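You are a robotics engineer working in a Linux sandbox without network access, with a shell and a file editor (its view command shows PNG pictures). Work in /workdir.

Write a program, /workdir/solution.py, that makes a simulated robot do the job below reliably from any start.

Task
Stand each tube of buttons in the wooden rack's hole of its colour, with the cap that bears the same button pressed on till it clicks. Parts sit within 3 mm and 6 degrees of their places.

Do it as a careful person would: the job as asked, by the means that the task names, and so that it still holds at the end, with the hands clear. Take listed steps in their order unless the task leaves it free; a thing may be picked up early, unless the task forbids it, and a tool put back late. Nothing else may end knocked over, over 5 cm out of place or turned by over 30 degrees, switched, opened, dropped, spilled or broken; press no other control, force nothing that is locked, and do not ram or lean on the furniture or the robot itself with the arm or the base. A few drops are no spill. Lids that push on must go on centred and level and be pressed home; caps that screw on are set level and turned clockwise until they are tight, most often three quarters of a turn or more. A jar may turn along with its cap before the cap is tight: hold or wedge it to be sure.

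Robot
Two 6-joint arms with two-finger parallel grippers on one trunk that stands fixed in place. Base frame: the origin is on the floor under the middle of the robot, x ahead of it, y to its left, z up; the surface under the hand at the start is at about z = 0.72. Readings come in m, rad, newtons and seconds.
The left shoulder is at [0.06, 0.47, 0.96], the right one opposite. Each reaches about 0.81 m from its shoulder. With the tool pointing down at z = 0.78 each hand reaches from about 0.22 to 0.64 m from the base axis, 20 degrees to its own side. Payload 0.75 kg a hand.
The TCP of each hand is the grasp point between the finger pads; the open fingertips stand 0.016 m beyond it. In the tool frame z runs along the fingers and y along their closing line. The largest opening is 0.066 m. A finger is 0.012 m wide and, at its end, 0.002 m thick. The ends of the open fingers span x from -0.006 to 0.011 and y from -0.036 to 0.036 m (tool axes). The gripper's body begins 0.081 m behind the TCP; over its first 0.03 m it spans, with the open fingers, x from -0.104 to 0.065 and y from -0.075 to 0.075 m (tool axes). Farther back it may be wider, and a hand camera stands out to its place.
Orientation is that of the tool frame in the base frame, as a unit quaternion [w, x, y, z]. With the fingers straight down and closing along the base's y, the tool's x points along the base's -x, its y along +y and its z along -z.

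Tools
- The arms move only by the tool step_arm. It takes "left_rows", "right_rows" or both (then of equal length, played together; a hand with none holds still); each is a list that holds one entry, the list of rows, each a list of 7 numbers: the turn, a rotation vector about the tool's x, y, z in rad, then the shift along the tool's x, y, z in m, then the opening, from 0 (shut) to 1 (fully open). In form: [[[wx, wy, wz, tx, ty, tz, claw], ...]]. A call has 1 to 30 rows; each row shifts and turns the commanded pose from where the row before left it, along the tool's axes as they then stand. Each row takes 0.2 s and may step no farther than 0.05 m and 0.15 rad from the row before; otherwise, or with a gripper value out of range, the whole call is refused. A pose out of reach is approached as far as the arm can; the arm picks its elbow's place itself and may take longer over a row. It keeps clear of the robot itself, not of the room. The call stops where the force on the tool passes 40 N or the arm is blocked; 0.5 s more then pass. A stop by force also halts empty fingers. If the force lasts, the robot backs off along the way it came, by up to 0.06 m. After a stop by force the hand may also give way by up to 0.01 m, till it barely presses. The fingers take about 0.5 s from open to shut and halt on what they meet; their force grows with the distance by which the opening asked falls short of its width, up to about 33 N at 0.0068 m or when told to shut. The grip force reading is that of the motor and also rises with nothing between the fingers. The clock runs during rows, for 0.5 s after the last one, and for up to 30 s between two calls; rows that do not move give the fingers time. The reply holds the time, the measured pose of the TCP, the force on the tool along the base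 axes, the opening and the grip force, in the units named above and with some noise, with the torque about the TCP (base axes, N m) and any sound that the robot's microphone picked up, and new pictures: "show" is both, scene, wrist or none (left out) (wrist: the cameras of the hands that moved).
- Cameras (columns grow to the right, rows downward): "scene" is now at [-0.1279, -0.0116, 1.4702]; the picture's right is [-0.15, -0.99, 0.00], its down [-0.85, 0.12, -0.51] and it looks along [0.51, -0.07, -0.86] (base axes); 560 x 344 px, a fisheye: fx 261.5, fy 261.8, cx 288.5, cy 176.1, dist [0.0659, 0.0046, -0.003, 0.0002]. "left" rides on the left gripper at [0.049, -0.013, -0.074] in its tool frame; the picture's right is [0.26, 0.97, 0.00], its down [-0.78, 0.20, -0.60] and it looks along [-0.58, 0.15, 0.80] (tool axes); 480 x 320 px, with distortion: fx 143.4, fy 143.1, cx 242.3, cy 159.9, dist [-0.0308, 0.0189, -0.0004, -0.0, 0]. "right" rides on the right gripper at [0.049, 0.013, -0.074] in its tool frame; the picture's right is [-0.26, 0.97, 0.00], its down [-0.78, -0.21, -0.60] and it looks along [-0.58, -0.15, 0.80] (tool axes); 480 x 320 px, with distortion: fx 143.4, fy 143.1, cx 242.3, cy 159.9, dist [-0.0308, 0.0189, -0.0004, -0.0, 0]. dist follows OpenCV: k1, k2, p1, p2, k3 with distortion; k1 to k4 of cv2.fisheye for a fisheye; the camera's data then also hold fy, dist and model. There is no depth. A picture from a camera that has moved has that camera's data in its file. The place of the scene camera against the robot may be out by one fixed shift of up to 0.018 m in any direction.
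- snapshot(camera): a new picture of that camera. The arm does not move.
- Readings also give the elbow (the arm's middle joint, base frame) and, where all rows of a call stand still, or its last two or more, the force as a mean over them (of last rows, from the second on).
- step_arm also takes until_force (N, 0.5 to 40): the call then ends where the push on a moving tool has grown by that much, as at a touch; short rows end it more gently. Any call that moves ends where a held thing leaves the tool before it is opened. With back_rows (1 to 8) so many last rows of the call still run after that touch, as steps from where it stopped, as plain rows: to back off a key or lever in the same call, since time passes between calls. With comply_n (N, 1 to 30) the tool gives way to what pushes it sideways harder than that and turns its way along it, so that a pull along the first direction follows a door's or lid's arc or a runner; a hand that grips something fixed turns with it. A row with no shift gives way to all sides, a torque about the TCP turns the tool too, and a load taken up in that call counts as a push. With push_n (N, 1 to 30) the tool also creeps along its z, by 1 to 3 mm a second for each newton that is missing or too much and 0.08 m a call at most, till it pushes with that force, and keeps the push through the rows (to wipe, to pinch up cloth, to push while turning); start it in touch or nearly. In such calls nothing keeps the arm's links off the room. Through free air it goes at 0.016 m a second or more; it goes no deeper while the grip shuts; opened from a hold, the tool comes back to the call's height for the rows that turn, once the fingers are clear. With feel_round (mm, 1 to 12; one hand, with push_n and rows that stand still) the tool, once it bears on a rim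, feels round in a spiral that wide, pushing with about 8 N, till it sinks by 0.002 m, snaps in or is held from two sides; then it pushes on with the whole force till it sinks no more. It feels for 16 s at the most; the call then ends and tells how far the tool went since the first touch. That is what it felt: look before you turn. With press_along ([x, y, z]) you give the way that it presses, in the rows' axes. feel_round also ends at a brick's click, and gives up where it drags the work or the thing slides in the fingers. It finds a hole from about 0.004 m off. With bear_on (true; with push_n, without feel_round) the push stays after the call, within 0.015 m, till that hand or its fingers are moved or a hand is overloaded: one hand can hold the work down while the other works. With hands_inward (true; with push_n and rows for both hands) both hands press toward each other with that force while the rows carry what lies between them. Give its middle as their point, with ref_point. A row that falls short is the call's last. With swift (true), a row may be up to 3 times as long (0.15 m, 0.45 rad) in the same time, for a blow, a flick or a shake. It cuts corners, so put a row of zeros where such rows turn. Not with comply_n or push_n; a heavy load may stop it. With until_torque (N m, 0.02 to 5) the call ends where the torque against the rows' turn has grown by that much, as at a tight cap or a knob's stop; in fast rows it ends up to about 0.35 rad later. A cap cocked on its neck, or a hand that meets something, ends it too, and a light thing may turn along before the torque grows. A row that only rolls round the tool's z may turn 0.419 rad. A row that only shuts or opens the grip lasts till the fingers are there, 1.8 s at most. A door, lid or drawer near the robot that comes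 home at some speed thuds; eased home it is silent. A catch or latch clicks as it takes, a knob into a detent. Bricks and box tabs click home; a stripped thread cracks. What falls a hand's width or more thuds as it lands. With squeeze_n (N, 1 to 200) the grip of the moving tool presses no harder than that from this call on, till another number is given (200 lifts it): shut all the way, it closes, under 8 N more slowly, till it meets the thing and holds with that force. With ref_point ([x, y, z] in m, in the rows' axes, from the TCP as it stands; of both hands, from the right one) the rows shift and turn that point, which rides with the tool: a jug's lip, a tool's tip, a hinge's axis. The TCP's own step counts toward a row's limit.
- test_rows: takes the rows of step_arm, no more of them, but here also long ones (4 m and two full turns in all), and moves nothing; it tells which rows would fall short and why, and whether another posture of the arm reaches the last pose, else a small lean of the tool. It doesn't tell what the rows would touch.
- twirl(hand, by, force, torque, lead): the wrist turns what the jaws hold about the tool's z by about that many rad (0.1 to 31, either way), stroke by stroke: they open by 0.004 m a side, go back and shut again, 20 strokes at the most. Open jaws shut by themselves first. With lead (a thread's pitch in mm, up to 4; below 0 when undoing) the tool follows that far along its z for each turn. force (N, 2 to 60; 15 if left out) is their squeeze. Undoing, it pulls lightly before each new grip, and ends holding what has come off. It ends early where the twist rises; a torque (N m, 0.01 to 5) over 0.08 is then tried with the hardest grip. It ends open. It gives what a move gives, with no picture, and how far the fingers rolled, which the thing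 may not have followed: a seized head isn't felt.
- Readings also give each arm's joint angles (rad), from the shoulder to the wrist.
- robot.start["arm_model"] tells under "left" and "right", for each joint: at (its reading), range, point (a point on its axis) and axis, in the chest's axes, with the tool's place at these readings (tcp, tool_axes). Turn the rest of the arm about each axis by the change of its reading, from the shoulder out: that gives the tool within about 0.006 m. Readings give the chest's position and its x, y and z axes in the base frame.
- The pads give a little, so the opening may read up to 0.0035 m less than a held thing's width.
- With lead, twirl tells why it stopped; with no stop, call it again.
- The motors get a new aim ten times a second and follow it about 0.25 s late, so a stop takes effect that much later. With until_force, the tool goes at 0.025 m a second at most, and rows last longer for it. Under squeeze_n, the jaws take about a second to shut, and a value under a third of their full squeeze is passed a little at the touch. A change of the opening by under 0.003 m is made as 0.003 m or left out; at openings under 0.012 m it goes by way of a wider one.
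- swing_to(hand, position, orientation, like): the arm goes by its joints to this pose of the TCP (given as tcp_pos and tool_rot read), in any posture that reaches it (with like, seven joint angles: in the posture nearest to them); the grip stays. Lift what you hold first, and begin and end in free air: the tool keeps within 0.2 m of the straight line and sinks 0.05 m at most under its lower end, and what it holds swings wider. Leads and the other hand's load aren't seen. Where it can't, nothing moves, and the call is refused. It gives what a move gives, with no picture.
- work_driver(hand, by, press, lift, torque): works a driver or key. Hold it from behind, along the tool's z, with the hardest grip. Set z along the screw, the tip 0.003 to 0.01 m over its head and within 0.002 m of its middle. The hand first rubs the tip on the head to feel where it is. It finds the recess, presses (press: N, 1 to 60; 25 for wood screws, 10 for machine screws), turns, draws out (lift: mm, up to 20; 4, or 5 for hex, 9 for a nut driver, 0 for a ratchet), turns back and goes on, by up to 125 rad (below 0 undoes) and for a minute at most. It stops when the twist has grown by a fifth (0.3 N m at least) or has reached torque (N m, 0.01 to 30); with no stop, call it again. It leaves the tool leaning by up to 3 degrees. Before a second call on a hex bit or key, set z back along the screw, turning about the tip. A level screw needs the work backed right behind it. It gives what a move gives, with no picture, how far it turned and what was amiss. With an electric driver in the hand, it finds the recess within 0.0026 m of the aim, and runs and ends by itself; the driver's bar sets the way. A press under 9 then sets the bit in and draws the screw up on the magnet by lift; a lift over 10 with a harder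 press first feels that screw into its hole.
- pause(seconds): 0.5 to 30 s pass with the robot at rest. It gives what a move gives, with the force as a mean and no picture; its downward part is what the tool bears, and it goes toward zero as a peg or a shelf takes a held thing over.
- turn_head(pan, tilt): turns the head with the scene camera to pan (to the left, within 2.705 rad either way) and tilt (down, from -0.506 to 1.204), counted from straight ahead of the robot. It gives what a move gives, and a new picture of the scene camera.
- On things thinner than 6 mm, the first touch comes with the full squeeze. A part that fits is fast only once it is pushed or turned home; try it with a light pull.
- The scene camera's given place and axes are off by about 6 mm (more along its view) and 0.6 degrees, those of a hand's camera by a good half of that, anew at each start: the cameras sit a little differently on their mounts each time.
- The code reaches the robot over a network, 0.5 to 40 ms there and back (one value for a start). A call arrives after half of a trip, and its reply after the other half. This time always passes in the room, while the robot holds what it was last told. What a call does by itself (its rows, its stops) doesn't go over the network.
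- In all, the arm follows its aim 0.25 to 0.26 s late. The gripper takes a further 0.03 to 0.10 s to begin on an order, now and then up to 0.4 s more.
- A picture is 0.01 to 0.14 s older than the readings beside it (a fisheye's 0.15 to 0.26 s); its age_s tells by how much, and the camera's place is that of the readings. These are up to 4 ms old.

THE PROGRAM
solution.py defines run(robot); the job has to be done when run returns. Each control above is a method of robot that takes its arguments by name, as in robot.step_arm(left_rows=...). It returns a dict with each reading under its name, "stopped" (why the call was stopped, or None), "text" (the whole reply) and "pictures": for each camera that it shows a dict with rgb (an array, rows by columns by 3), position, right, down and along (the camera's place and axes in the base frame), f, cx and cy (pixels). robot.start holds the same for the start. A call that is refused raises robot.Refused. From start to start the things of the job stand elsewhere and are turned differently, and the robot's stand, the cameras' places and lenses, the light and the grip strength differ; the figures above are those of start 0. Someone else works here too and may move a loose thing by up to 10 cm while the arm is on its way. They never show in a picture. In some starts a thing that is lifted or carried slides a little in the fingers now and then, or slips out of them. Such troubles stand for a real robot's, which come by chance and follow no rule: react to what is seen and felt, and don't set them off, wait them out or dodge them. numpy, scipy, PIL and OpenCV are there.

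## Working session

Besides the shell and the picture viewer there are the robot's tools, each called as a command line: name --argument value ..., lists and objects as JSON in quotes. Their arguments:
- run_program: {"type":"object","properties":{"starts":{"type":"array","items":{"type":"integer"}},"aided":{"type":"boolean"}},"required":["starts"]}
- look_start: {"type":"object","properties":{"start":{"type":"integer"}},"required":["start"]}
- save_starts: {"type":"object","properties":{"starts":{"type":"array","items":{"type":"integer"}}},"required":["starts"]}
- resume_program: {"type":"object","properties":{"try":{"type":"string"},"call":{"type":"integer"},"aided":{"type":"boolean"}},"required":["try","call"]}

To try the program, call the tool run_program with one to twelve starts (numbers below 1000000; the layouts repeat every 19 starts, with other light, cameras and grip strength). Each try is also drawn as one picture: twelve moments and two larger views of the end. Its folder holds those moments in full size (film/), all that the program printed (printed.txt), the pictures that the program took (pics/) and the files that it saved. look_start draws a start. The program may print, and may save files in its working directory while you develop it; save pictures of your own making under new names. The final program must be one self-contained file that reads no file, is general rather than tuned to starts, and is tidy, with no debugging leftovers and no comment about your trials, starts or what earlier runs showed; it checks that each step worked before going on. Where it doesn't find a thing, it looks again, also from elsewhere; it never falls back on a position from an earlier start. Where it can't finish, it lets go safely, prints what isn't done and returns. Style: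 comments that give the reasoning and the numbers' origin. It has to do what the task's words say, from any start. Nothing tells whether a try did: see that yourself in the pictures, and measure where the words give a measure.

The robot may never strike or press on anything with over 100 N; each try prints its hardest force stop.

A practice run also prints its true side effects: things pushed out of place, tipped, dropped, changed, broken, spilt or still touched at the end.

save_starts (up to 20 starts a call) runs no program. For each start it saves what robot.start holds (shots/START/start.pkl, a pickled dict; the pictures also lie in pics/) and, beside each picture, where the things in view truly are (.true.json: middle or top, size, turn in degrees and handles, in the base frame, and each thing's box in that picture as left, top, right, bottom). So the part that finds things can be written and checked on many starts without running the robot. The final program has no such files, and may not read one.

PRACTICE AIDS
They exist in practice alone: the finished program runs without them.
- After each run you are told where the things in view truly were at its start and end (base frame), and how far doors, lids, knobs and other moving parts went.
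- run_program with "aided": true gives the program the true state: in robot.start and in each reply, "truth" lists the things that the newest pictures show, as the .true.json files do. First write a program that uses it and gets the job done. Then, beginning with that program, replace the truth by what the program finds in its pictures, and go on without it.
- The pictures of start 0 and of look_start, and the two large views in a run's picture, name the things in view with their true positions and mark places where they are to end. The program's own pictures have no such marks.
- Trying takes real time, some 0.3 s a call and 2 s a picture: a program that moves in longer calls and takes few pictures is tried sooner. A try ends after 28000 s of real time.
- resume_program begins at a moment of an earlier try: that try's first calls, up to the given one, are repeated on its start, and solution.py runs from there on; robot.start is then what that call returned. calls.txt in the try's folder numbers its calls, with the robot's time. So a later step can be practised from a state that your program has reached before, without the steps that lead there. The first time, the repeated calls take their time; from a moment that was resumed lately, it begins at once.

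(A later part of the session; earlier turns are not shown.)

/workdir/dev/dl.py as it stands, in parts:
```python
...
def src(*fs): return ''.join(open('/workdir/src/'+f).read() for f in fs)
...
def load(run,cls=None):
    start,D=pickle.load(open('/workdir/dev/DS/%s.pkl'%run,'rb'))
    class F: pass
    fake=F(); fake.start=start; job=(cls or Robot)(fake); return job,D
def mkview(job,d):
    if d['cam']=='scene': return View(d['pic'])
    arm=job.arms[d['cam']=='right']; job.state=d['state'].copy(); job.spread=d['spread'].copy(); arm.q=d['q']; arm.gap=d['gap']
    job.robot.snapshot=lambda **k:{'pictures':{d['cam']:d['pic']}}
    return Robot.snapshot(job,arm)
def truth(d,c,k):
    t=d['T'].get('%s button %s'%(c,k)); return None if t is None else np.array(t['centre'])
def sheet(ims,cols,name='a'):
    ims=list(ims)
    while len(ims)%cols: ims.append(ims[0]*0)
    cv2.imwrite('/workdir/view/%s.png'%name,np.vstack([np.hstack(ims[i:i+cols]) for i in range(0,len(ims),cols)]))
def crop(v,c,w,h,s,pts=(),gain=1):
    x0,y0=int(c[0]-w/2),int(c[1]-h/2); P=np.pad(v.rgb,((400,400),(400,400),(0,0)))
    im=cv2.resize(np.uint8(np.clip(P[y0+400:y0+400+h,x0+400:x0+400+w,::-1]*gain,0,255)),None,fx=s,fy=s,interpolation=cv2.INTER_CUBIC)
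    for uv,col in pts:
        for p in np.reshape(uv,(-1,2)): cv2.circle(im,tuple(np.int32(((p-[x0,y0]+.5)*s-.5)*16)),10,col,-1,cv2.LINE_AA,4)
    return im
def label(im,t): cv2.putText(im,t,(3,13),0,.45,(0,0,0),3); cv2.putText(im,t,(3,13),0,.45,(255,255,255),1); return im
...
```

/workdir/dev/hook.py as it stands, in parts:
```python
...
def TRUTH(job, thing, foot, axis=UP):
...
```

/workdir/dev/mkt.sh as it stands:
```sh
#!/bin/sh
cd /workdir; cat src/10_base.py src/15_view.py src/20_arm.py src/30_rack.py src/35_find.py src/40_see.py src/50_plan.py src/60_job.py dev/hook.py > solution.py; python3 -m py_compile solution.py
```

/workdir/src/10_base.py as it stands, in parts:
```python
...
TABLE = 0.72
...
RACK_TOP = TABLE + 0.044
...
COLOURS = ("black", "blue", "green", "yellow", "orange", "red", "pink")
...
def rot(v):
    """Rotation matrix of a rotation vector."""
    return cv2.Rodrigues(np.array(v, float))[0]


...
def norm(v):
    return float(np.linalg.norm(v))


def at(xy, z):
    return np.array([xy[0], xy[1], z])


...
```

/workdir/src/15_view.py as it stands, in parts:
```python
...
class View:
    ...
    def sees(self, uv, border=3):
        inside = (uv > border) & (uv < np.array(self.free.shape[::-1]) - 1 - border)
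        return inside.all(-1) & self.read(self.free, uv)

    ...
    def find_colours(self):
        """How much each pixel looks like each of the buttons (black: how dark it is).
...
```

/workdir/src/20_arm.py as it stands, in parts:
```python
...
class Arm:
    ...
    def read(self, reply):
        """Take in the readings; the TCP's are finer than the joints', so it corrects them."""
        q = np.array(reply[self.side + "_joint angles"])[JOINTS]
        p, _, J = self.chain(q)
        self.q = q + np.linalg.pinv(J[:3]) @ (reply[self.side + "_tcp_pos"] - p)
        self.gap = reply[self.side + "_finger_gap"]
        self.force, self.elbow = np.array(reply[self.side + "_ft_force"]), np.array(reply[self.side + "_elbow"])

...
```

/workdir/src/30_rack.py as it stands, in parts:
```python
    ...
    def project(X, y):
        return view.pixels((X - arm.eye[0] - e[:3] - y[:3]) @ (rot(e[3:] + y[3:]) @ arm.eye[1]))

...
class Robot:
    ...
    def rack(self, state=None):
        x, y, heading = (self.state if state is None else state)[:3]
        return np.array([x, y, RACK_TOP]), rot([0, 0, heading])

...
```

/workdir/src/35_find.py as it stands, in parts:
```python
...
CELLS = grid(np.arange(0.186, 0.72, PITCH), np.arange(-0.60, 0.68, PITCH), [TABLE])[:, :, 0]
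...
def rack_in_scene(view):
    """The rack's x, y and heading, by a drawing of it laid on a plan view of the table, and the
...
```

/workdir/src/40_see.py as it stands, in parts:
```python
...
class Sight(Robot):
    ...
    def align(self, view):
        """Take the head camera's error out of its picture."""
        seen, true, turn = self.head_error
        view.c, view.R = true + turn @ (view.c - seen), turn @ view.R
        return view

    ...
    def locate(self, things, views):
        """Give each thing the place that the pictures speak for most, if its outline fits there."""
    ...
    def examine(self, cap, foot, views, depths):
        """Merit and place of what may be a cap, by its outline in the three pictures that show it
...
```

```bash
cd /workdir; cat src/40_see.py src/50_plan.py
```

```text
# ------------------------------------------------------- keeping track of things
# Hand poses for the calibration: along and across the rack, height, lean, turn. They differ
# in every joint, so that each joint's error shows.
CALIBRATION = ((0.10, -0.03, 0.96, 0.35, 0), (0.04, -0.01, 0.89, 0.6, 0),
               (0.15, -0.03, 0.89, 0.1, 0.7), (0.12, -0.01, 0.90, 0.3, -0.5))
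# Hand poses over the left half of the table (x, y, turn), mirrored for the right. The first three
# cover it between them; the others show it from other sides, for what is still missing.
LOOKOUTS = ((0.30, 0.02, 0), (0.30, 0.28, 0), (0.47, 0.40, 0),
            (0.30, 0.55, 0), (0.48, 0.15, 0.7), (0.30, 0.20, -0.8), (0.55, 0.30, -0.8))


class Thing:
    """A tube or a cap, and what is known of it."""

    def __init__(self, colour, kind):
        self.colour, self.kind, self.name = colour, kind, f"{colour} {kind}"
        self.radius, self.height = (TUBE_R, TUBE_H) if kind == "tube" else (CAP_R, CAP_H)
        self.xy = None          # where it stands on the table; None if it does not, or is lost
        self.done = False
        self.missed = []        # places where it seemed to be and, from close by, was not
        self.failed = []        # the arm and the lean of each try that failed
        self.carries = 0


class Hold:
    """A thing in a hand: its foot in the tool's axes, and the lean at which it is upright."""

    def __init__(self, arm, thing, foot, lean):
        self.arm, self.thing, self.foot, self.lean = arm, thing, foot, lean

    def pose(self):
        """Its foot and its axis in the room."""
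        p, R = self.arm.pose()
        return p + R @ self.foot, R @ tool_axes(0, self.lean).T @ UP


def match(shares):
    """How well an outline fits, 0 to 1. The edges of the button on top count double."""
    return (shares.sum() + shares[:2].sum()) / (len(shares) + 2)


class Sight(Robot):
    """Finds the rack, the tubes and the caps, and follows them."""

    def __init__(self, robot):
        super().__init__(robot)
        self.things = [Thing(colour, kind) for kind in ("tube", "cap") for colour in COLOURS]
        self.hold = self.clutter = None
        self.head_error = np.zeros(3), np.zeros(3), np.eye(3)

    def home(self, thing):
        """Where its foot belongs."""
        return at(self.hole(self.order.index(COLOURS.index(thing.colour))),
                  RACK_TOP - HOLE_DEPTH if thing.kind == "tube" else MOUTH - CAP_DEPTH)

    def posts(self, but=None, full=False):
        """What stands on the table or in the rack (or will, when it is `full`): x, y, radius, top."""
        posts = []
        for thing in self.things:
            if (thing.done or full) and not (but and thing.colour == but.colour and (thing is but or but.kind == "cap")):
                posts.append([*self.home(thing)[:2], thing.radius + 0.001, self.home(thing)[2] + thing.height + 0.002])
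            if thing.xy is not None and thing is not but:
                posts.append([*thing.xy, thing.radius, TABLE + thing.height + 0.002])
        return np.array(posts).reshape(-1, 4)

    def look(self, arm, view=None):
        """A picture from the hand. If it shows the rack, that keeps the calibration true."""
        view = view or self.snapshot(arm)
        free = view.free.copy()
        for post in self.posts():
            if post[3] > RACK_TOP:
                view.free &= ~view.cover(drum(*post, RACK_TOP))
        if self.hold:
            (foot, axis), thing = self.hold.pose(), self.hold.thing
            view.free &= ~view.cover(foot + drum(0, 0, thing.radius, thing.height, 0) @ facing(view.c, foot, axis))
        self.spread[:3, :3] += np.diag([0.0001, 0.0001, 0.0003]) ** 2       # the rack is loose
        view.shows_rack = self.see_rack(view)
        view.free = free
        return view

    def view_from(self, arm, p, lean, turn):
        """Go to look from about this pose; nearer or more upright where the arm would strain."""
        p = np.array(p)
        for _ in range(80):
            R = tool_axes(arm.bearing(p) + turn, lean)
            q = arm.solve(p, R)
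            if not q[2] > 0.8:
                p[:2] -= 0.005 * unit(p[:2] - arm.shoulder[:2]) * np.sign(norm((p - arm.shoulder)[:2]) - 0.3)
            elif q[4] < 0.4:
                lean -= 0.03
            else:
                break
        arm.opening = OPEN
        self.go(arm, p, R)
        return self.snapshot(arm)

    def lookout(self, arm, x, y, turn):
        return self.look(arm, self.view_from(arm, [x, y * arm.sign, 0.96], 0.25, turn))

    def head_view(self, pan=0.05):
        """A picture of the whole table, with the arms parked and masked."""
        for arm in self.arms:
            self.park(arm)
        view = View(self.call("turn_head", pan=pan, tilt=0.9)["pictures"]["scene"])
        for arm in self.arms:
            p, R = arm.pose()
            cube = block(*[[-0.04, 0.04]] * 3)
            for X in (p + block([-0.104, 0.065], [-0.075, 0.075], [-0.2, -0.081]) @ R.T,
                      np.r_[p - arm.links[2] * R[:, 2] + cube, arm.elbow + cube],
                      *(p + finger_hull(arm.gap, s, 0.015) @ R.T for s in (-1, 1))):
                view.free &= ~view.cover(X)
        view.find_colours()
        return view

    def align(self, view):
        """Take the head camera's error out of its picture."""
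        seen, true, turn = self.head_error
        view.c, view.R = true + turn @ (view.c - seen), turn @ view.R
        return view

    def find_rack(self):
        """Find the rack and read its label from the head, then calibrate both arms against it."""
        for pan in (0.05, 0.25, -0.15):
            head = self.head_view(pan)
            found = rack_in_scene(head)
            if found is not None:
                break
        else:
            raise Trouble("the rack is not in sight")
        self.state[:3], self.order = found
        self.spread[:3], self.spread[:, :3] = 0, 0
        self.spread[:3, :3] = np.diag([0.018, 0.018, 0.03]) ** 2        # the head camera's error
        (o, Q), views = self.rack(), []
        for arm in self.arms[::-1]:
            matches = 0
            for k, (u, v, z, lean, turn) in enumerate(CALIBRATION * 2):
                view = self.view_from(arm, at(o + Q @ [-arm.sign * u, v, 0], z + 0.02 * (k // 4)), lean, turn)
                if k < 2:
                    self.see_fingertips(view)
                views.append(self.look(arm, view))
                matches += view.shows_rack
                dbg('calib', arm.side, view.shows_rack, getattr(view, 'match', None), np.round(getattr(view, 'fix', np.zeros(6)) * 1e3))
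                if matches == 4:
                    break
            if matches < 2:
                raise Trouble(f"the {arm.side} hand's camera does not find the rack")
            views += [self.lookout(arm, *pose) for pose in LOOKOUTS[:3]]
        for view in views:
            self.place(view)
        self.head_error = o, self.rack()[0], self.rack()[1] @ Q.T
        return self.align(head), views

    def survey(self):
        """Find the rack, everything that is not yet in it, and the clutter round about."""
        head, views = self.find_rack()
        loose = [thing for thing in self.things if not thing.done]
        for thing in loose:
            thing.xy = None
        self.locate(loose, views + [head])
        posts = self.posts() + [0, 0, 0.003, 0]
        self.clutter = Clutter(views, [screen(view, self.rack(), posts) for view in views])
        self.search(loose, views + [head], self.more_lookouts(LOOKOUTS[3:]))

    def more_lookouts(self, poses):
        for arm in self.arms:
            for pose in poses:
                yield self.lookout(arm, *pose)

    def search(self, things, views, more):
        """Take more and more pictures, till all these things are found."""
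        while any(thing.xy is None for thing in things):
            view = next(more, None)
            if view is None:
                return
            views.append(view)
            self.locate([thing for thing in things if thing.xy is None], views)

    def find_lost(self, arm, thing):
        """Look for a thing: first near the hand, then from the head, then all over the table."""
        def pictures():
            p = arm.pose()[0]
            yield self.look(arm)
            for turn in (0, 0.9, -0.9):
                back = rot([0, 0, arm.bearing(p) + turn]) @ [-0.07, 0, 0]
                yield self.look(arm, self.view_from(arm, at(np.maximum(p + back, [0.27, -1, 0]), 0.97), 0.1, turn))
            yield self.align(self.head_view())
            yield from self.more_lookouts(LOOKOUTS)

        thing.xy = None
        self.search([thing], [], pictures())

    def locate(self, things, views):
        """Give each thing the place that the pictures speak for most, if its outline fits there."""
        o, Q = self.rack()
        for kind in ("tube", "cap"):        # tubes first: they hide caps, and their tops look like caps
            wanted, posts = [thing for thing in things if thing.kind == kind], self.posts()
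            if not wanted:
                continue
            depths = [screen(view, (o, Q), posts) for view in views]
            total = sum(votes(view, kind, depth) for view, depth in zip(views, depths))
            total[(np.abs((CELLS - o) @ Q)[..., :2] < RACK_HALF + 0.012).all(-1)] = -1
            for post in posts:
                total[np.linalg.norm(CELLS[..., :2] - post[:2], axis=-1) < 0.025] = -1
            for thing in wanted:
                score, places = total[..., COLOURS.index(thing.colour)], []
                while len(places) < 5 and score.max() > 0.15:
                    foot = CELLS[np.unravel_index(score.argmax(), score.shape)]
                    merit, xy = self.examine(thing, foot, views, depths) if kind == "cap" else (score.max(), foot[:2])
                    places.append((merit / (1 + sum(norm(xy - miss) < 0.02 for miss in thing.missed)), xy))
                    score[np.linalg.norm(CELLS - foot, axis=-1) < 0.03] = -1
                merit, xy = max(places, key=lambda place: place[0], default=(0, None))
                dbg('locate', thing.name, [(round(float(m), 2), np.round(p, 3).tolist()) for m, p in places])
                if merit > 0.25:
                    thing.xy = xy

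    def examine(self, cap, foot, views, depths):
        """Merit and place of what may be a cap, by its outline in the three pictures that show it
        best. Spools and round keys fit to about 0.4, caps to 0.7 and more."""
        sizes = []
        for view, depth in zip(views, depths):
            uv = view.project(foot + ring(0.02, 0.014, 12))
            clear = view.sees(uv) & (view.read(depth, uv) > norm((foot - view.c)[:2]))
            sizes.append(cv2.contourArea(np.float32(uv)) * (clear.mean() > 0.8))
        fits = [fit_thing(views[k], cap, foot, UP, foot, standing(0.004))
                for k in np.argsort(sizes)[-3:] if sizes[k] > max(130, 0.3 * max(sizes))]
        if not fits:
            return (0.3 if len(views) > 4 else 0), foot[:2]     # too small to tell; the hand will see
        merit = np.mean([match(shares) for _, _, shares in fits])
        return merit * (merit > 0.55), np.mean([found[:2] for found, _, _ in fits], 0)

    def find_again(self, arm, thing, within):
        """Measure a thing that the hand is coming at; it must be about where it was."""
        view, foot = self.look(arm), at(thing.xy, TABLE)
        foot, _, shares = fit_thing(view, thing, foot, UP, foot, standing(within / 2))
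        colour = likeness(view, thing.kind, foot[None], np.full(view.free.shape, np.inf))[0, COLOURS.index(thing.colour)]
        dbg('again', thing.name, (foot - at(thing.xy, TABLE)) * 1e3, match(shares), float(colour), TRUTH(self, thing, foot))
        if not (match(shares) > 0.6 and not colour < 0.05 or match(shares) > 0.3 and colour > 0.25):
            thing.missed.append(thing.xy)
            thing.xy = None
            raise Trouble(f"the {thing.name} is not where it was")
        shift, thing.xy = norm(foot[:2] - thing.xy), foot[:2]
        if shift > within:
            raise Trouble(f"the {thing.name} is {shift:.3f} m from where it was")
        return foot

    def see_held(self):
        """Measure the held thing. It is taken to have slid only if that fits much better."""
        hold, view = self.hold, self.look(self.hold.arm)
        hide_holes(view, self.rack())
        W = np.kron(np.eye(2), view.tool)

        def fit(foot, axis, shift, slide, turn):
            """The pads leave it free to shift between them and to turn about their closing line."""
            spread = W @ np.diag([shift, 0.0005, slide, 0.01, turn, 0.01]) ** 2 @ W.T
            return fit_thing(view, hold.thing, foot, axis, foot + axis * ((view.tcp - foot) @ axis), spread)

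        foot, axis = hold.pose()
        still, slid = fit(foot, axis, 0.0008, 0.0008, 0.012), fit(foot, axis, 0.0025, 0.005, 0.08)
        if max(still[2].sum(), slid[2].sum()) < 2:
            slid = fit(foot, axis, 0.005, 0.008, 0.3)
        was = hold.foot, hold.lean
        if slid[2].sum() > max(still[2].sum() + 1.2, 2.2):
            still = fit(*slid[:2], 0.0015, 0.003, 0.04)
            axis = view.tool.T @ still[1]
            lean = np.arctan2(-axis[0], -axis[2])
            if abs(lean - hold.lean) > 0.04:        # less is within the fit's scatter
                hold.lean = lean
        if still[2].sum() > 1.5:
            hold.foot = view.tool.T @ (still[0] - view.tcp)
        dbg('held', hold.thing.name, (hold.foot - was[0]) * 1e3, hold.lean - was[1], 'sup', still[2].sum(), slid[2].sum(), view.shows_rack, TRUTH(self, hold.thing, *hold.pose()))
        return view

    def at_home(self, view, thing):
        """Whether a picture shows the thing upright in its place."""
        home = self.home(thing)
        foot, axis, shares = fit_thing(view, thing, home, UP, home, np.diag([0.002] * 3 + [0.02] * 3) ** 2)
        top = foot + thing.height * (axis - UP) - home
        dbg('HOME', thing.name, top * 1e3, shares, TRUTH(self, thing, home))
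        return shares[:2].mean() > 0.4 and norm(top) < 0.005


# -------------------------------------------------------------------- planning
LEANS = np.arange(-4, 9) * 0.1          # of the fingers from the plumb; alike at pick and place
TURNS = np.arange(-11, 13) * np.pi / 12     # of the lean's heading from the arm's own
PLAY = 0.014                            # how much wider than a thing the fingers come at it


def hand_points(gap):
    """Points a centimetre apart on the fingers, the camera and the gripper's body (tool axes)."""
    def filled(*spans):
        return block(*[np.linspace(a, b, int((b - a) / 0.011) + 2) if a < b else [a] for a, b in spans])

    parts = [filled((-0.104, 0.065), (-0.075, 0.075), (-0.081, -0.081)),
             filled((0.065, 0.065), (-0.075, 0.075), (-0.12, -0.092)),
             filled((0.035, 0.067), (-0.03, 0.03), (-0.068, -0.068))]
    for s in (-1, 1):
        V = finger_hull(gap, s).reshape(4, 4, 3)
        V = np.concatenate([V, (V[:, 1:2] + V[:, 3:]) / 2], 1)
        parts += [V[:-1] + t * np.diff(V, axis=0) for t in (0, 0.25, 0.5, 0.75)]
    return np.vstack([part.reshape(-1, 3) for part in parts])


def grasp_foot(kind, lean):
    """The foot of an upright thing in the axes of the tool that takes it at this lean.

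    Its axis crosses the pads' middle line. A tube is held 15 mm below its top, so that the hand
    stays above the others; a cap at half its height, the fingertips 2 mm above the table."""
    if kind == "tube":
        point, height = [0.003, 0, 0.002], TUBE_H - 0.015
    else:
        point, height = [0.0035, 0, 0.016 - (0.006 - 0.0054 * abs(np.sin(lean))) / np.cos(lean)], CAP_H / 2
    return point - height * tool_axes(0, lean).T @ UP


def clearance(X, posts, rack):
    """Least distance of each set of points X from the upright posts (x, y, radius, top),
    from the rack and from the deck. All stand on the table, so the way down is as free."""
    def solid(side, above):
        return np.where((side > 0) & (above > 0), np.hypot(side, above), np.maximum(side, above)).min(-1)

    side = np.abs((X - rack[0]) @ rack[1])[..., :2] - RACK_HALF
    least = np.minimum(solid(side.max(-1), X[..., 2] - RACK_TOP),
                       solid(X[..., 0] - DECK_FRONT, X[..., 2] - DECK_TOP))
    for x, y, radius, top in posts.tolist():
        least = np.minimum(least, solid(np.hypot(X[..., 0] - x, X[..., 1] - y) - radius, X[..., 2] - top))
    return least


def strain(q):
    """Cost of postures. With the elbow nearly straight, friction reads as a force near the
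    40 N stop; with the wrist nearly straight, its two rolling joints spin."""
    cost = (6 * np.maximum(1.15 - q[..., 2], 0) ** 2 + 15 * np.maximum(0.6 - q[..., 4], 0) ** 2
            + 0.05 * (q[..., 3] ** 2 + q[..., 5] ** 2) + 10 * np.maximum(q[..., 2] - 2.6, 0))
    return np.where((q[..., 2] > 0.55) & (q[..., 4] > 0.28), cost, np.inf)


def pose_costs(arm, place, leans, feet, gap, posts, rack, clutter):
    """For each lean, and the thing's foot in the tool's axes that goes with it, the cost and
    the tool axes of the best way to have that foot at `place`, and straight above it."""
    headings = Rotation.from_rotvec(np.outer(arm.bearing(place) + TURNS, UP)).as_matrix()
    R = headings @ np.array([tool_axes(0, lean) for lean in leans])[:, None]
    offset = -np.einsum("ltij,lj->lti", R, np.array(feet))
    cost = np.max([strain(arm.solve(foot + offset, R)) for foot in (place, at(place, CLEAR))], 0)
    cost += 0.1 * TURNS ** 2 + (np.asarray(leans)[:, None] - 0.3) ** 2
    ok = np.isfinite(cost)
    X = np.float32((place + offset[ok])[:, None] + hand_points(gap) @ R[ok].transpose(0, 2, 1))
    room = clearance(X, posts[np.linalg.norm(posts[:, :2] - place[:2], axis=1) < 0.17], rack)
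    # The clutter is only roughly known, so it makes a pose dear but never rules it out.
    least = np.minimum(room, clutter.distance(X).min(-1, initial=1))
    cost[ok] += np.where(room > 0.002, 4 * np.clip(1 - least / 0.014, 0, 1.2) ** 2, np.inf)
    return cost.min(1), R[np.arange(len(leans)), cost.argmin(1)]
```

```bash
cd /workdir; cat src/60_job.py; cat dev/s1.py dev/t8.py dev/dl.py dev/show.py dev/ls.py dev/ds.py
```

```text
# --------------------------------------------------------------------- the job
# Where else to try if a part will not go in: along and across the fingers' lean. The pads
# centre it across, so the error along is the likelier one.
SEARCH = np.array([[0, 0], [0, 0], [2, 0], [-2, 0], [0, 2], [0, -2], [4, 0], [-4, 0]]) * 1e-3


class Job(Sight):
    """Plans the carries and makes them."""

    def __init__(self, robot):
        super().__init__(robot)
        self.table = None       # the outline of what is known to be table
        self.last = None, None  # the arm that worked last, and the thing that it set down

    # ------------------------------------------------------------ what to do next
    def costs(self, arm, thing, place, hold=None, full=False):
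        """Costs and tool axes, by lean, of taking a thing from a place or leaving it there."""
        leans = [hold.lean] if hold else LEANS
        feet = [hold.foot] if hold else [grasp_foot(thing.kind, lean) for lean in leans]
        play = PLAY if place[2] < TABLE + 0.005 else PLAY / 2
        return pose_costs(arm, place, leans, feet, 2 * thing.radius + play, self.posts(thing, full),
                          self.rack(), self.clutter)

    def stance(self, hold, place):
        cost, R = self.costs(hold.arm, hold.thing, place, hold)
        if not np.isfinite(cost[0]):
            raise Trouble(f"no room for the {hold.arm.side} hand with the {hold.thing.name}")
        return R[0]

    def spots(self, thing, near=0.0):
        """Free places in front of the rack to set a thing down, the nearer to y = `near` the better."""
        o, Q = self.rack()
        places = o + block(np.arange(-0.3, 0.31, 0.02), np.arange(-0.18, -0.085, 0.015), [TABLE - RACK_TOP]) @ Q.T
        posts = self.posts(thing)
        room = np.min(np.linalg.norm(places[:, None, :2] - posts[:, :2], axis=2) - posts[:, 2], 1, initial=1)
        room = np.minimum(room, self.clutter.distance(places))
        merit = np.minimum(room, 0.06) - 0.1 * np.abs(places[:, 1] - near) - np.maximum(0.27 - places[:, 0], 0)
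        chosen = []
        for k in np.argsort(-merit):
            if room[k] > 0.035 and places[k, 0] > DECK_FRONT + 0.045 and len(chosen) < 8 \
                    and cv2.pointPolygonTest(self.table, tuple(places[k, :2]), True) > -0.015 \
                    and all(norm(places[k] - spot) > 0.04 for spot in chosen):
                chosen.append(places[k])
        return chosen

    def plan(self, thing, direct, relay):
        """Cost, arm, lean and goal of the best next carry: home, or to a spot on the way there."""
        def both(place, full=False):
            return np.array([self.costs(arm, thing, place, full=full)[0] for arm in self.arms])

        take, leave = both(at(thing.xy, TABLE)), both(self.home(thing))
        for arm, lean in thing.failed:      # try it another way
            take[self.arms.index(arm)] += 0.5 * (np.abs(LEANS - lean) < 0.15)
        plans = [(take + leave + (0 if direct else np.inf), None)]
        for spot in self.spots(thing) if relay else []:
            there = both(spot, not direct)
            plans.append((take + there + (there + leave).min() + 1.5, spot))
        cost, spot = min(plans, key=lambda plan: plan[0].min())
        k, lean = np.unravel_index(cost.argmin(), cost.shape)
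        return cost.min(), self.arms[k], LEANS[lean], spot

    def shut_in(self, thing):
        """Whether the tubes, once in the rack, would bar the way to it."""
        now, later = (min(self.costs(arm, thing, at(thing.xy, TABLE), full=full)[0].min() for arm in self.arms)
                      for full in (False, True))
        return later > now + 2

    def next_step(self):
        """The cheapest carry that is open: first what would be shut in, then tubes, then caps."""
        seated = {thing.colour for thing in self.things if thing.done}
        loose = [thing for thing in self.things if thing.xy is not None and thing.carries < 8]
        ready = [thing for thing in loose if thing.kind == "tube" or thing.colour in seated]
        for things in ([thing for thing in loose if self.shut_in(thing)],
                       [thing for thing in ready if thing.kind == "tube"], ready):
            for relay in (False, True):
                plans = [(*self.plan(thing, thing in ready, relay), thing) for thing in things]
                best = min(plans, default=[np.inf],
                           key=lambda plan: plan[0] + 0.5 * (plan[1] is not self.last[0]) - 2 * (plan[4] is self.last[1]))
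                if best[0] < (np.inf if relay else 2.5):
                    return best
        return None

    # ------------------------------------------------------------------- handling
    def pick(self, arm, thing, lean):
        """Take a thing off the table, looking again at each stage of the way down."""
        hold = Hold(arm, thing, grasp_foot(thing.kind, lean), lean)
        R = self.stance(hold, at(thing.xy, TABLE))
        arm.opening = OPEN
        self.go(arm, at(thing.xy - (R @ hold.foot)[:2], CLEAR + 0.04), R)
        self.find_again(arm, thing, 0.012)
        R = self.stance(hold, at(thing.xy, TABLE))
        arm.opening = 2 * thing.radius + PLAY
        for above, near in ((0.04 if thing.kind == "tube" else 0.03, 0.003), (0, 0.0013)):
            target = at(thing.xy, TABLE + above)
            arm.move(target - R @ hold.foot, R, step=0.02 if above else 0.007)
            arm.settle(target, R, hold.foot, near, 0.0015 + above / 8)
            foot = self.find_again(arm, thing, 0.006 if above else 0.004)
        p, axes = arm.pose()
        hold.foot = axes.T @ (foot - p) * [1, 0, 1]     # the pads will centre it
        arm.grip(0)
        self.check_grip(hold)
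        self.hold, thing.xy = hold, None
        self.see_held()
        arm.move(at(p, CLEAR) - (R @ hold.foot)[2] * UP, R, step=0.015)
        self.check_grip(hold)
        self.see_held()
        return hold

    def check_grip(self, hold):
        """The pads give by up to 3.5 mm, so the gap reads that much less than the thing."""
        if not -0.0045 < hold.arm.gap - 2 * hold.thing.radius < 0.002:
            raise Trouble(f"the {hold.thing.name} is not in the fingers (gap {hold.arm.gap:.4f} m)")

    def hover(self, hold, place, z):
        """Carry the held thing till its foot is at the height z above a place, and measure it."""
        for _ in range(3):
            lean, R = hold.lean, self.stance(hold, place)
            self.go(hold.arm, at(place, CLEAR) - R @ hold.foot, R)
            hold.arm.move(at(place, z) - R @ hold.foot, R)
            self.check_grip(hold)
            view = self.see_held()
            if hold.lean == lean:
                break
        return R, view

    def release(self, hold, play):
        arm = hold.arm
        arm.relax()
        arm.grip(2 * hold.thing.radius + play)
        self.hold = None
        p, R = arm.pose()
        arm.move(p + 0.035 * UP, R, step=0.009)
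        arm.opening = OPEN

    def set_down(self, hold, spot):
        arm, thing = hold.arm, hold.thing
        R, _ = self.hover(hold, spot, TABLE + 0.018)
        arm.move(spot - 0.002 * UP - R @ hold.foot, R, step=0.004, learn=False)
        thing.xy = arm.where(hold.foot)[:2]
        self.release(hold, PLAY)
        self.find_again(arm, thing, 0.012)
        self.rise(arm, CLEAR + 0.03)

    def enter(self, hold, rim):
        """Find the way into the hole or onto the tube, whose edge is at the height `rim`."""
        arm, thing = hold.arm, hold.thing
        R, view = self.hover(hold, self.home(thing), rim + 0.02)
        if not view.shows_rack:
            raise RackLost("the rack is not where it was")
        for along, across in SEARCH:
            target = at(self.home(thing), rim + 0.005) + along * np.cross(R[:, 1], UP) + across * R[:, 1]
            arm.move(target - R @ hold.foot, R, step=0.005)
            arm.settle(target, R, hold.foot, 0.0014)
            dbg('hover', (arm.where(hold.foot) - target) * 1e3)
            for z in arm.lower(target, R, hold.foot, rim - 0.005, 1.2, 5):
                dbg('feel', (arm.where(hold.foot) - target) * 1e3, arm.force)
            if z < rim - 0.005:
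                return R
            arm.move(at(target, rim + 0.015) - R @ hold.foot, R, step=0.006)
            self.check_grip(hold)
            lean = hold.lean
            self.see_held()
            if hold.lean != lean:
                R, _ = self.hover(hold, self.home(thing), rim + 0.02)
        raise Trouble(f"the {thing.name} does not go in")

    def seat_tube(self, hold):
        arm, tube = hold.arm, hold.thing
        R, home = self.enter(hold, RACK_TOP), self.home(tube)
        arm.move(at((home + arm.where(hold.foot)) / 2, home[2] + 0.001) - R @ hold.foot, R, step=0.005, learn=False)
        dbg('down', (arm.where(hold.foot) - home) * 1e3, arm.force)
        if arm.where(hold.foot)[2] > home[2] + 0.005:
            for z in arm.lower(home, R, hold.foot, home[2] + 0.004, 2, 8):
                dbg('jam', (arm.where(hold.foot) - home) * 1e3, arm.force)
        self.see_held()
        if arm.where(hold.foot)[2] > RACK_TOP - 0.012:
            raise Trouble(f"the {tube.name} does not go down its hole")
        self.release(hold, PLAY / 2)
        tube.done = True
        self.at_home(self.look(arm), tube)

    def click(self, arm, cap, R, point, z, most):
        """Press till the cap is heard to snap home, or `point` sinks past the height z."""
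        for _ in arm.lower(self.home(cap), R, point, z, 2.5, most, 2):
            dbg('press', 0, (arm.where(point) - self.home(cap)) * 1e3, arm.force, self.heard)
            if "snap" in self.heard or arm.force[2] > 34:
                break

    def press_top(self, hold, R):
        """Press on the cap's button with the tips of the shut fingers."""
        arm, top = hold.arm, self.home(hold.thing) + (CAP_H + 0.002) * UP
        tip = np.array([0.0038 + 0.005 * np.sign(hold.lean), 0, 0.016])     # their lowest corner
        arm.grip(0)
        arm.move(top + 0.016 * UP - R @ tip, R)
        arm.move(top + 0.005 * UP - R @ tip, R, step=0.005)
        arm.settle(top + 0.005 * UP, R, tip, 0.0015)
        for z in arm.lower(top, R, tip, top[2] - 0.010, 1, 1):
            dbg('top', (arm.where(tip) - top) * 1e3, arm.force)
        self.click(arm, hold.thing, R, tip, top[2] - 0.010, 33)
        arm.relax()
        arm.move(top + 0.025 * UP - R @ tip, R, step=0.009)
        arm.grip(OPEN)

    def seat_cap(self, hold):
        arm, cap = hold.arm, hold.thing
        self.heard = ""
        R = self.enter(hold, MOUTH)
        if "snap" not in self.heard:
            self.click(arm, cap, R, hold.foot, self.home(cap)[2] - 0.005, 15)
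        self.release(hold, PLAY / 2)
        for _ in range(3):
            if not self.at_home(self.look(arm), cap) and False or "snap" in self.heard:
                break
            dbg('TOP')
            self.press_top(hold, R)
        if "snap" not in self.heard:
            raise Trouble(f"the {cap.name} did not click")
        cap.done = True

    def recover(self, arm, thing):
        """After a mishap: set down what is still held, get the hand clear, find the thing again."""
        dbg('recover', arm.gap, arm.opening, TRUTH(self, thing, arm.pose()[0]))
        hold = self.hold
        if hold and arm.gap > 0.01:
            self.rise(arm, arm.pose()[0][2] + CLEAR - arm.where(hold.foot)[2])
            spots = self.spots(thing, arm.pose()[0][1])
            self.set_down(hold, min(spots, key=lambda spot: self.costs(arm, thing, spot, hold)[0][0]))
            return
        self.hold = None
        if arm.opening == 0 and arm.gap > 0.01:
            arm.grip(arm.gap + PLAY)
        self.rise(arm, CLEAR + 0.04)
        arm.grip(OPEN)
        if thing.xy is None and not thing.done:
            self.find_lost(arm, thing)

    def carry_out(self, arm, lean, spot, thing):
        self.last = arm, None if spot is None else thing
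        thing.carries += 1
        try:
            hold = self.pick(arm, thing, lean)
            if spot is not None:
                self.set_down(hold, spot)
            elif thing.kind == "tube":
                self.seat_tube(hold)
            else:
                self.seat_cap(hold)
        except Trouble as trouble:
            dbg('TROUBLE', thing.name, str(trouble))
            print(f"{thing.name}: {trouble}")
            thing.failed.append((arm, lean))
            self.recover(arm, thing)
            if isinstance(trouble, RackLost):
                self.survey()

    def work(self):
        self.survey()
        o, Q = self.rack()
        corners = o + block(*np.outer([*RACK_HALF, 0], [-1, 1])) @ Q.T
        self.table = cv2.convexHull(np.float32(np.r_[self.posts()[:, :2], corners[:, :2]]))
        dbg('rack', self.state[:3], self.order)
        while step := self.next_step():
            dbg('PLAN', step[4].name, step[1].side, step[0], step[2], step[3], step[4].xy)
            self.carry_out(*step[1:])


def run(robot):
    job = Job(robot)
    job.work()
    for arm in job.arms:
        job.park(arm)
    print("not done:", [thing.name for thing in job.things if not thing.done])
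import sys,re,glob,json,numpy as np
for f in sorted(glob.glob(f'runs/{sys.argv[1]}*/dbg.txt')):
    print(f); line=''
    for l in open(f):
        w=l.split()
        if len(w)<2: continue
        if w[1]=='PLAN':
            if line: print(line,end=' | ')
            line='%s%s%s %s%s%s:'%(w[0],w[2][:3],w[3][0].upper(),w[4][0],w[6],'' if w[7]=='None' else '>'); s=1 if w[4]=='left' else -1; n=0
        elif w[1] in('hover','touch','down') :
            v=json.loads(re.search(r' (\[.*?\])',l).group(1)); b=-s*.75; n+=w[1]=='hover'
            if w[1]=='hover': line+=' h'
            elif 0: line+=' %s(%.1f %.1f %.1f)'%(w[1][0],v[0]*np.cos(b)+v[1]*np.sin(b),-v[0]*np.sin(b)+v[1]*np.cos(b),v[2])
        elif w[1]=='feel': line+='.'
        elif w[1]=='TOP': line+=' TOP'
        elif w[1]=='SEEN': line+=' SEEN '+''.join(w[2:])
        elif w[1]=='held':
            v=json.loads(re.search(r' (\[.*?\])',l).group(1))
            if np.linalg.norm(v)>2.5: line+=' HELD'+''.join(w[2:5])+w[5]
        elif w[1]=='press': line+='p' if 'snap' not in l else 'S%s'%w[8].strip(']')
        elif w[1]=='jam': line+='j'
        elif w[1]=='HOME': line+='' if w[-1]=='0' and w[-2]=='0.0]' else ' HOME '+''.join(w[4:])
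        elif w[1]=='TROUBLE': line+=' !!'+' '.join(w[4:])[:100]
    print(line)
exec(open('dev/dl.py').read()); exec(src('35_find.py','40_see.py','50_plan.py','60_job.py'))
OUT=[]
def dbg(*a): OUT.append(a)
for run in runs()[int(sys.argv[1])::2]:
    job,D=load(run,Job); vs=[mkview(job,d) for d in D[:15]]; v=vs[0]; v.find_colours(); r,order=rack_in_scene(v); job.order=order
    o,Q=job.rack(); job.head_error=at(r,RACK_TOP),o,Q@rot([0,0,-r[2]]); job.align(v); t0=time.time(); job.locate(job.things,vs)
    posts=job.posts()+[0,0,.003,0]; job.clutter=Clutter(vs[1:],[screen(v,job.rack(),posts) for v in vs[1:]])
    job.table=cv2.convexHull(np.float32(np.r_[job.posts()[:,:2],(o+block(*np.outer([*RACK_HALF,0],[-1,1]))@Q.T)[:,:2]]))
    print(run,np.array(order),np.array([x[0] for x in v.readings]),[None if t.xy is None else round(norm(t.xy-truth(D[14],t.colour,t.kind)[:2])*1e3) for t in job.things],'%.0fs'%(time.time()-t0)); out=[]
    while s:=job.next_step():
        c,arm,lean,spot,th=s; job.last=arm,None if spot is None else th; th.carries+=1
        out.append('%s%s%s%.1f/%.1f%s'%(th.colour[:3],th.kind[0].upper(),arm.side[0],lean,c,'' if spot is None else '>')) if c>2 or spot is not None else 0
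        if spot is None: th.done=True; th.xy=None
        else: th.xy=spot[:2]
    print('   ',' '.join(out),'LEFT',[t.name for t in job.things if not t.done],'%.0fs'%(time.time()-t0))
import sys,pickle,glob,os,time,numpy as np
def src(*fs): return ''.join(open('/workdir/src/'+f).read() for f in fs)
exec(src('10_base.py','15_view.py','20_arm.py','30_rack.py'))
np.set_printoptions(precision=2,suppress=True,linewidth=200)
def runs(pat='*'): return sorted(os.path.basename(f)[:-4] for f in glob.glob('/workdir/dev/DS/%s.pkl'%pat))
def load(run,cls=None):
    start,D=pickle.load(open('/workdir/dev/DS/%s.pkl'%run,'rb'))
    class F: pass
    fake=F(); fake.start=start; job=(cls or Robot)(fake); return job,D
def mkview(job,d):
    if d['cam']=='scene': return View(d['pic'])
    arm=job.arms[d['cam']=='right']; job.state=d['state'].copy(); job.spread=d['spread'].copy(); arm.q=d['q']; arm.gap=d['gap']
    job.robot.snapshot=lambda **k:{'pictures':{d['cam']:d['pic']}}
    return Robot.snapshot(job,arm)
def truth(d,c,k):
    t=d['T'].get('%s button %s'%(c,k)); return None if t is None else np.array(t['centre'])
def sheet(ims,cols,name='a'):
    ims=list(ims)
    while len(ims)%cols: ims.append(ims[0]*0)
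    cv2.imwrite('/workdir/view/%s.png'%name,np.vstack([np.hstack(ims[i:i+cols]) for i in range(0,len(ims),cols)]))
def crop(v,c,w,h,s,pts=(),gain=1):
    x0,y0=int(c[0]-w/2),int(c[1]-h/2); P=np.pad(v.rgb,((400,400),(400,400),(0,0)))
    im=cv2.resize(np.uint8(np.clip(P[y0+400:y0+400+h,x0+400:x0+400+w,::-1]*gain,0,255)),None,fx=s,fy=s,interpolation=cv2.INTER_CUBIC)
    for uv,col in pts:
        for p in np.reshape(uv,(-1,2)): cv2.circle(im,tuple(np.int32(((p-[x0,y0]+.5)*s-.5)*16)),10,col,-1,cv2.LINE_AA,4)
    return im
def label(im,t): cv2.putText(im,t,(3,13),0,.45,(0,0,0),3); cv2.putText(im,t,(3,13),0,.45,(255,255,255),1); return im
def heldthing(d,v):
    if not d.get('shut') or d['gap']<.02: return None
    k='tube' if d['gap']<.032 else 'cap'
    return min(COLOURS,key=lambda c:norm(truth(d,c,k)-v.tcp)),k

from types import SimpleNamespace as NS
def TH(c,k): return NS(colour=c,kind=k)
import sys,pickle,cv2,numpy as np,glob
# show.py run idx,idx,.. scale cols [x0,y0,x1,y1]
L=pickle.load(open(sorted(glob.glob('runs/'+sys.argv[1]+'*/log.pkl'))[-1],'rb')); s=float(sys.argv[3]); cols=int(sys.argv[4]); ims=[]
for i in map(int,sys.argv[2].split(',')):
    while not L[i][2].get('pictures'): i-=1
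    for c,p in L[i][2]['pictures'].items():
        im=p['rgb'][:,:,::-1]
        if len(sys.argv)>5: x0,y0,x1,y1=map(int,sys.argv[5].split(',')); im=im[y0:y1,x0:x1]
        elif c=='scene': im=cv2.resize(im,(480,320))
        im=cv2.resize(im,None,fx=s,fy=s,interpolation=cv2.INTER_CUBIC); cv2.putText(im,str(i),(4,im.shape[0]-6),0,.6,(0,0,255),2); ims.append(im)
while len(ims)%cols: ims.append(ims[0]*0)
cv2.imwrite('view/a.png',np.vstack([np.hstack(ims[i:i+cols]) for i in range(0,len(ims),cols)]))
import sys,pickle,glob
L=pickle.load(open(sorted(glob.glob('runs/'+sys.argv[1]+'*/log.pkl'))[-1],'rb'))
print(' '.join('%d%s'%(i,list(l[2]['pictures'])[0][0]) for i,l in enumerate(L) if l[2].get('pictures')))
print(L[0][2].keys())
for i,l in enumerate(L):
    if l[0]=='turn_head':
        print({k:v for k,v in l[2]['pictures']['scene'].items() if k!='rgb'}); print(l[2]['truth'][:3], [t['name'] for t in l[2]['truth']]); break
"""replay logs: calibrated views + truth -> dev/DS/<run>.pkl"""
import sys,pickle,glob,os,numpy as np
exec(''.join(open('src/'+f).read() for f in ('10_base.py','15_view.py','20_arm.py','30_rack.py')))
os.makedirs('dev/DS',exist_ok=True)
for f in sys.argv[1:]:
    L=pickle.load(open(f+'/log.pkl','rb'))
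    class F: start=L[0][2]
    fake=F(); job=Robot(fake); T={}; out=[]; n={'left':0,'right':0}; opening={'left':1,'right':1}
    for t in L[0][2]['truth']: T[t['name']]=t
    r=T['tube rack']; job.state[:3]=*r['centre'][:2],np.radians(r['yaw']); job.spread[:3,:3]=np.diag([.0005,.0005,.005])**2
    spools={}
    for i,(name,a,rep) in enumerate(L):
        if i==0 or 'refused' in rep: continue
        for s in opening:
            if s+'_rows' in a: opening[s]=a[s+'_rows'][0][-1][6]
        for arm in job.arms:
            if arm.side+'_joint angles' in rep: arm.read(rep)
        if not rep.get('pictures'): continue
        now={t['name']:t for t in rep['truth']}; T.update(now)
        for t in rep['truth']:
            if 'spool' in t['name']: spools[tuple(np.round(t['centre'][:2],2))]=t
        cam=list(rep['pictures'])[0]; d=dict(i=i,cam=cam,pic=rep['pictures'][cam],T=dict(T),now=set(now),spools=list(spools.values()))
        if cam!='scene':
            arm=job.arms[cam=='right']; fake.snapshot=lambda **k: rep
            v=job.snapshot(arm)
            if n[cam]<2: job.see_fingertips(v); job.place(v)
            n[cam]+=1; ok=job.see_rack(v)
            d.update(q=v.q,gap=arm.gap,ok=ok,state=job.state.copy(),spread=job.spread.copy(),n=n[cam],shut=opening[cam]==0,match=getattr(v,'match',None))
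        d['qs']=[arm.q.copy() for arm in job.arms]
        out.append(d)
    last={d['cam']:d['state'] for d in out if d.get('n')==7}
    for d in out:
        if d.get('n',9)<7: d['state']=last[d['cam']]
    pickle.dump((L[0][2],out),open('dev/DS/'+os.path.basename(f)+'.pkl','wb')); print(f,len(out),sum(d.get('ok',0) for d in out),flush=True)
```

```bash
cd /workdir; export OMP_NUM_THREADS=1 OPENBLAS_NUM_THREADS=1; cat > dev/t9.py <<'EOF'
exec(open('dev/dl.py').read()); exec(src('35_find.py','40_see.py','50_plan.py','60_job.py'))
OUT=[]
def dbg(*a): OUT.append(a)
ims=[]
for run,c in (('012_start1','red'),('012_start5','black')):
    job,D=load(run,Job); vs=[mkview(job,d) for d in D[:15]]; v=vs[0]; v.find_colours(); r,order=rack_in_scene(v); job.order=order
    o,Q=job.rack(); job.head_error=at(r,RACK_TOP),o,Q@rot([0,0,-r[2]]); job.align(v); OUT.clear(); job.locate(job.things,vs)
    t=truth(D[14],c,'cap'); print(run,t*1e3,truth(D[0],c,'cap')*1e3,[a for a in OUT if a[1]==c+' cap'])
    for k,w in enumerate(vs):
        uv=w.project(t)
        if w.sees(uv): ims.append(label(crop(w,uv,40,40,4,[(uv,(0,255,0))][:0]),'%s %d'%(c,k)))
sheet(ims,7)
EOF
python3 dev/t9.py; sh dev/mkt.sh
```

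```text
012_start1 [ 541. -407.  728.] [ 541. -407.  728.] [('locate', 'red cap', [(0.77, [0.544, -0.408]), (0.0, [0.664, 0.58]), (0.79, [0.375, -0.176]), (0.3, [0.717, 0.603]), (0.0, [0.682, 0.605])])]
012_start5 [ 381. -294.  728.] [ 381. -294.  728.] [('locate', 'black cap', [(0.0, [0.692, -0.121]), (0.0, [0.628, -0.268]), (0.0, [0.653, -0.121]), (0.0, [0.653, -0.074]), (0.0, [0.647, -0.036])])]
```

View /workdir/view/a.png

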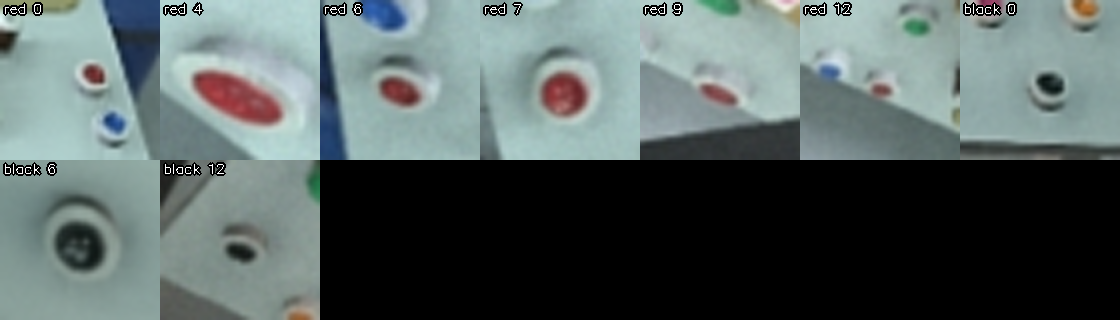

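```bash
cd /workdir; export OMP_NUM_THREADS=1 OPENBLAS_NUM_THREADS=1; python3 - <<'EOF'
s=open('src/40_see.py').read()
a=s.index("            for thing in wanted:\n                score, places"); b=s.index("    def examine")
s=s[:a]+'''            places, merits = [], []
            for thing in wanted:
                score, fair = total[..., COLOURS.index(thing.colour)].copy(), 0
                for _ in range(15):
                    if score.max() < 0.15 or fair == 2:
                        break
                    cell = np.unravel_index(score.argmax(), score.shape)
                    score[np.linalg.norm(CELLS - CELLS[cell], axis=-1) < 0.03] = -1
                    best = total[cell].max()
                    if total[cell][COLOURS.index(thing.colour)] < 0.3 * best:
                        continue
                    merit, xy = (best, CELLS[cell][:2]) if kind == "tube" else \\
                        self.examine(thing, CELLS[cell], views, depths)
                    fair += merit > 0.55
                    if merit > 0 and all(norm(xy - place) > 0.02 for place in places):
                        places.append(xy)
                        merits.append([merit * max(total[cell][COLOURS.index(other.colour)], 0) / best
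                                       / (1 + sum(norm(xy - miss) < 0.02 for miss in other.missed))
                                       for other in wanted])
            # Red lies near pink and orange in hue, but each colour is there only once.
            merits = np.reshape(merits, (-1, len(wanted)))
            for i, k in zip(*linear_sum_assignment(-merits)):
                dbg('locate', wanted[k].name, merits[i, k], np.sort(merits[:, k])[-2:], places[i], TRUTH(self, wanted[k], at(places[i], TABLE)))
                if merits[i, k] > 0.25:
                    wanted[k].xy = places[i]

'''+s[b:]
open('src/40_see.py','w').write(s)
s=open('dev/t8.py').read()
s=s.replace("def dbg(*a): OUT.append(a)","def dbg(*a): OUT.append(a)\ndef TRUTH(*a): return ''")
s=s.replace("; out=[]\n","; out=[]\n    print('    ',' '.join('%s%s %.1f/%.1f'%(a[1][:3],a[1].split()[1][0].upper(),a[2],a[3][0]) for a in OUT if a[0]=='locate')); OUT.clear()\n    if len(sys.argv)>2: continue\n")
open('dev/t8.py','w').write(s)
EOF
(python3 dev/t8.py 0 q > /tmp/a0.txt 2>&1 &) ; python3 dev/t8.py 1 q > /tmp/a1.txt 2>&1; sleep 10; cat /tmp/a0.txt /tmp/a1.txt
```

```text
011_start0 [0 1 2 3 4 5 6] [6.17 5.19 5.13] [2, 3, 1, 1, 2, 3, 7, 1, 1, 1, 1, 1, 1, 1] 7s
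     blaT 3.5/1.4 bluT 2.0/0.3 greT 1.9/0.0 yelT 2.4/0.2 oraT 1.4/0.3 redT 2.0/0.2 pinT 3.9/0.0 blaC 0.7/0.0 bluC 0.8/0.0 greC 0.8/0.0 yelC 0.8/0.0 oraC 0.7/0.0 redC 0.8/0.3 pinC 0.8/0.0
012_start1 [0 1 2 3 4 5 6] [6.32 5.17 5.35] [4, 3, 3, 2, 2, 6, 2, 3, 2, 1, 0, 2, 3, 1] 8s
     blaT 2.6/0.8 bluT 3.0/0.6 greT 2.3/0.0 yelT 2.5/0.3 oraT 1.9/0.0 redT 1.6/0.0 pinT 2.8/0.0 blaC 0.8/0.3 bluC 0.8/0.0 greC 0.8/0.0 yelC 0.8/0.0 oraC 0.8/0.3 redC 0.8/0.3 pinC 0.8/0.3
012_start17 [0 1 2 3 4 5 6] [6.31 5.1  5.26] [4, 7, 4, 4, 3, 4, 1, 0, 1, 1, 1, 1, 1, 0] 6s
     blaT 3.2/1.1 bluT 2.0/0.3 greT 2.0/0.0 yelT 1.6/0.3 oraT 2.6/0.2 redT 2.5/0.1 pinT 1.4/0.0 blaC 0.8/0.0 bluC 0.8/0.0 greC 0.8/0.0 yelC 0.8/0.0 oraC 0.8/0.0 redC 0.8/0.3 pinC 0.8/0.0
012_start3 [0 1 2 3 4 5 6] [6.35 5.1  5.17] [3, 11, 5, 1, 3, 4, 4, 3, 2, 2, 2, 2, 3, 2] 7s
     blaT 4.0/0.5 bluT 1.5/0.2 greT 2.0/0.0 yelT 1.8/0.3 oraT 3.2/0.0 redT 1.7/0.3 pinT 2.2/0.0 blaC 0.7/0.0 bluC 0.9/0.0 greC 0.8/0.0 yelC 0.8/0.0 oraC 0.8/0.0 redC 0.9/0.3 pinC 0.7/0.0
012_start5 [0 1 2 3 4 5 6] [6.35 5.14 5.38] [11, 3, 10, 4, 4, 2, 14, 1, 1, 2, 1, 1, 1, 1] 6s
     blaT 3.3/1.0 bluT 1.2/0.4 greT 0.6/0.0 yelT 3.1/0.4 oraT 2.5/0.3 redT 2.2/0.2 pinT 0.4/0.0 blaC 0.8/0.0 bluC 0.8/0.0 greC 0.8/0.1 yelC 0.7/0.3 oraC 0.8/0.0 redC 0.8/0.3 pinC 0.7/0.3
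011_start10 [0 1 2 3 4 5 6] [6.37 5.1  5.41] [4, 5, 3, 1, 11, 6, 16, 0, 2, 0, 1, 1, 0, 0] 11s
     blaT 2.3/0.9 bluT 1.8/0.4 greT 0.9/0.0 yelT 2.1/0.6 oraT 0.9/0.0 redT 1.9/1.0 pinT 1.2/0.0 blaC 0.8/0.1 bluC 0.8/0.3 greC 0.8/0.0 yelC 0.8/0.0 oraC 0.8/0.3 redC 0.8/0.0 pinC 0.8/0.0
012_start11 [0 1 2 3 4 5 6] [5.84 4.72 5.14] [9, 3, 4, 8, 6, 4, 9, 0, 0, 1, 0, 1, 0, 1] 8s
     blaT 2.7/0.6 bluT 1.8/0.2 greT 0.9/0.0 yelT 1.0/0.4 oraT 1.3/0.0 redT 5.5/0.5 pinT 0.7/0.0 blaC 0.8/0.3 bluC 0.8/0.0 greC 0.8/0.0 yelC 0.8/0.3 oraC 0.8/0.1 redC 0.8/0.2 pinC 0.7/0.3
012_start2 [0 1 2 3 4 5 6] [6.25 5.28 5.33] [5, 6, 6, 4, 4, 7, 8, 1, 1, 1, 1, 0, 1, 0] 8s
     blaT 1.9/0.7 bluT 3.6/0.3 greT 2.5/0.2 yelT 4.4/0.4 oraT 1.8/0.0 redT 1.5/0.0 pinT 1.8/0.0 blaC 0.8/0.0 bluC 0.8/0.0 greC 0.8/0.0 yelC 0.8/0.0 oraC 0.8/0.0 redC 0.8/0.0 pinC 0.8/0.0
012_start4 [0 1 2 3 4 5 6] [6.33 5.15 5.18] [3, 7, 4, 4, 4, 4, 5, 1, 2, 2, 2, 1, 1, 1] 7s
     blaT 2.0/0.6 bluT 1.8/0.2 greT 1.8/0.0 yelT 1.1/0.3 oraT 1.5/0.3 redT 1.8/0.0 pinT 2.4/0.0 blaC 0.7/0.3 bluC 0.9/0.0 greC 0.8/0.0 yelC 0.8/0.0 oraC 0.7/0.3 redC 0.9/0.0 pinC 0.8/0.0
012_start7 [0 1 2 3 4 5 6] [6.36 5.27 5.4 ] [5, 6, 3, 4, 3, 2, 4, 0, 0, 2, 1, 1, 0, 1] 7s
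     blaT 3.3/1.4 bluT 2.7/0.3 greT 3.7/0.0 yelT 2.5/0.3 oraT 2.6/0.0 redT 2.9/0.0 pinT 2.5/0.0 blaC 0.7/0.3 bluC 0.7/0.0 greC 0.7/0.0 yelC 0.8/0.0 oraC 0.8/0.3 redC 0.8/0.0 pinC 0.8/0.0
```

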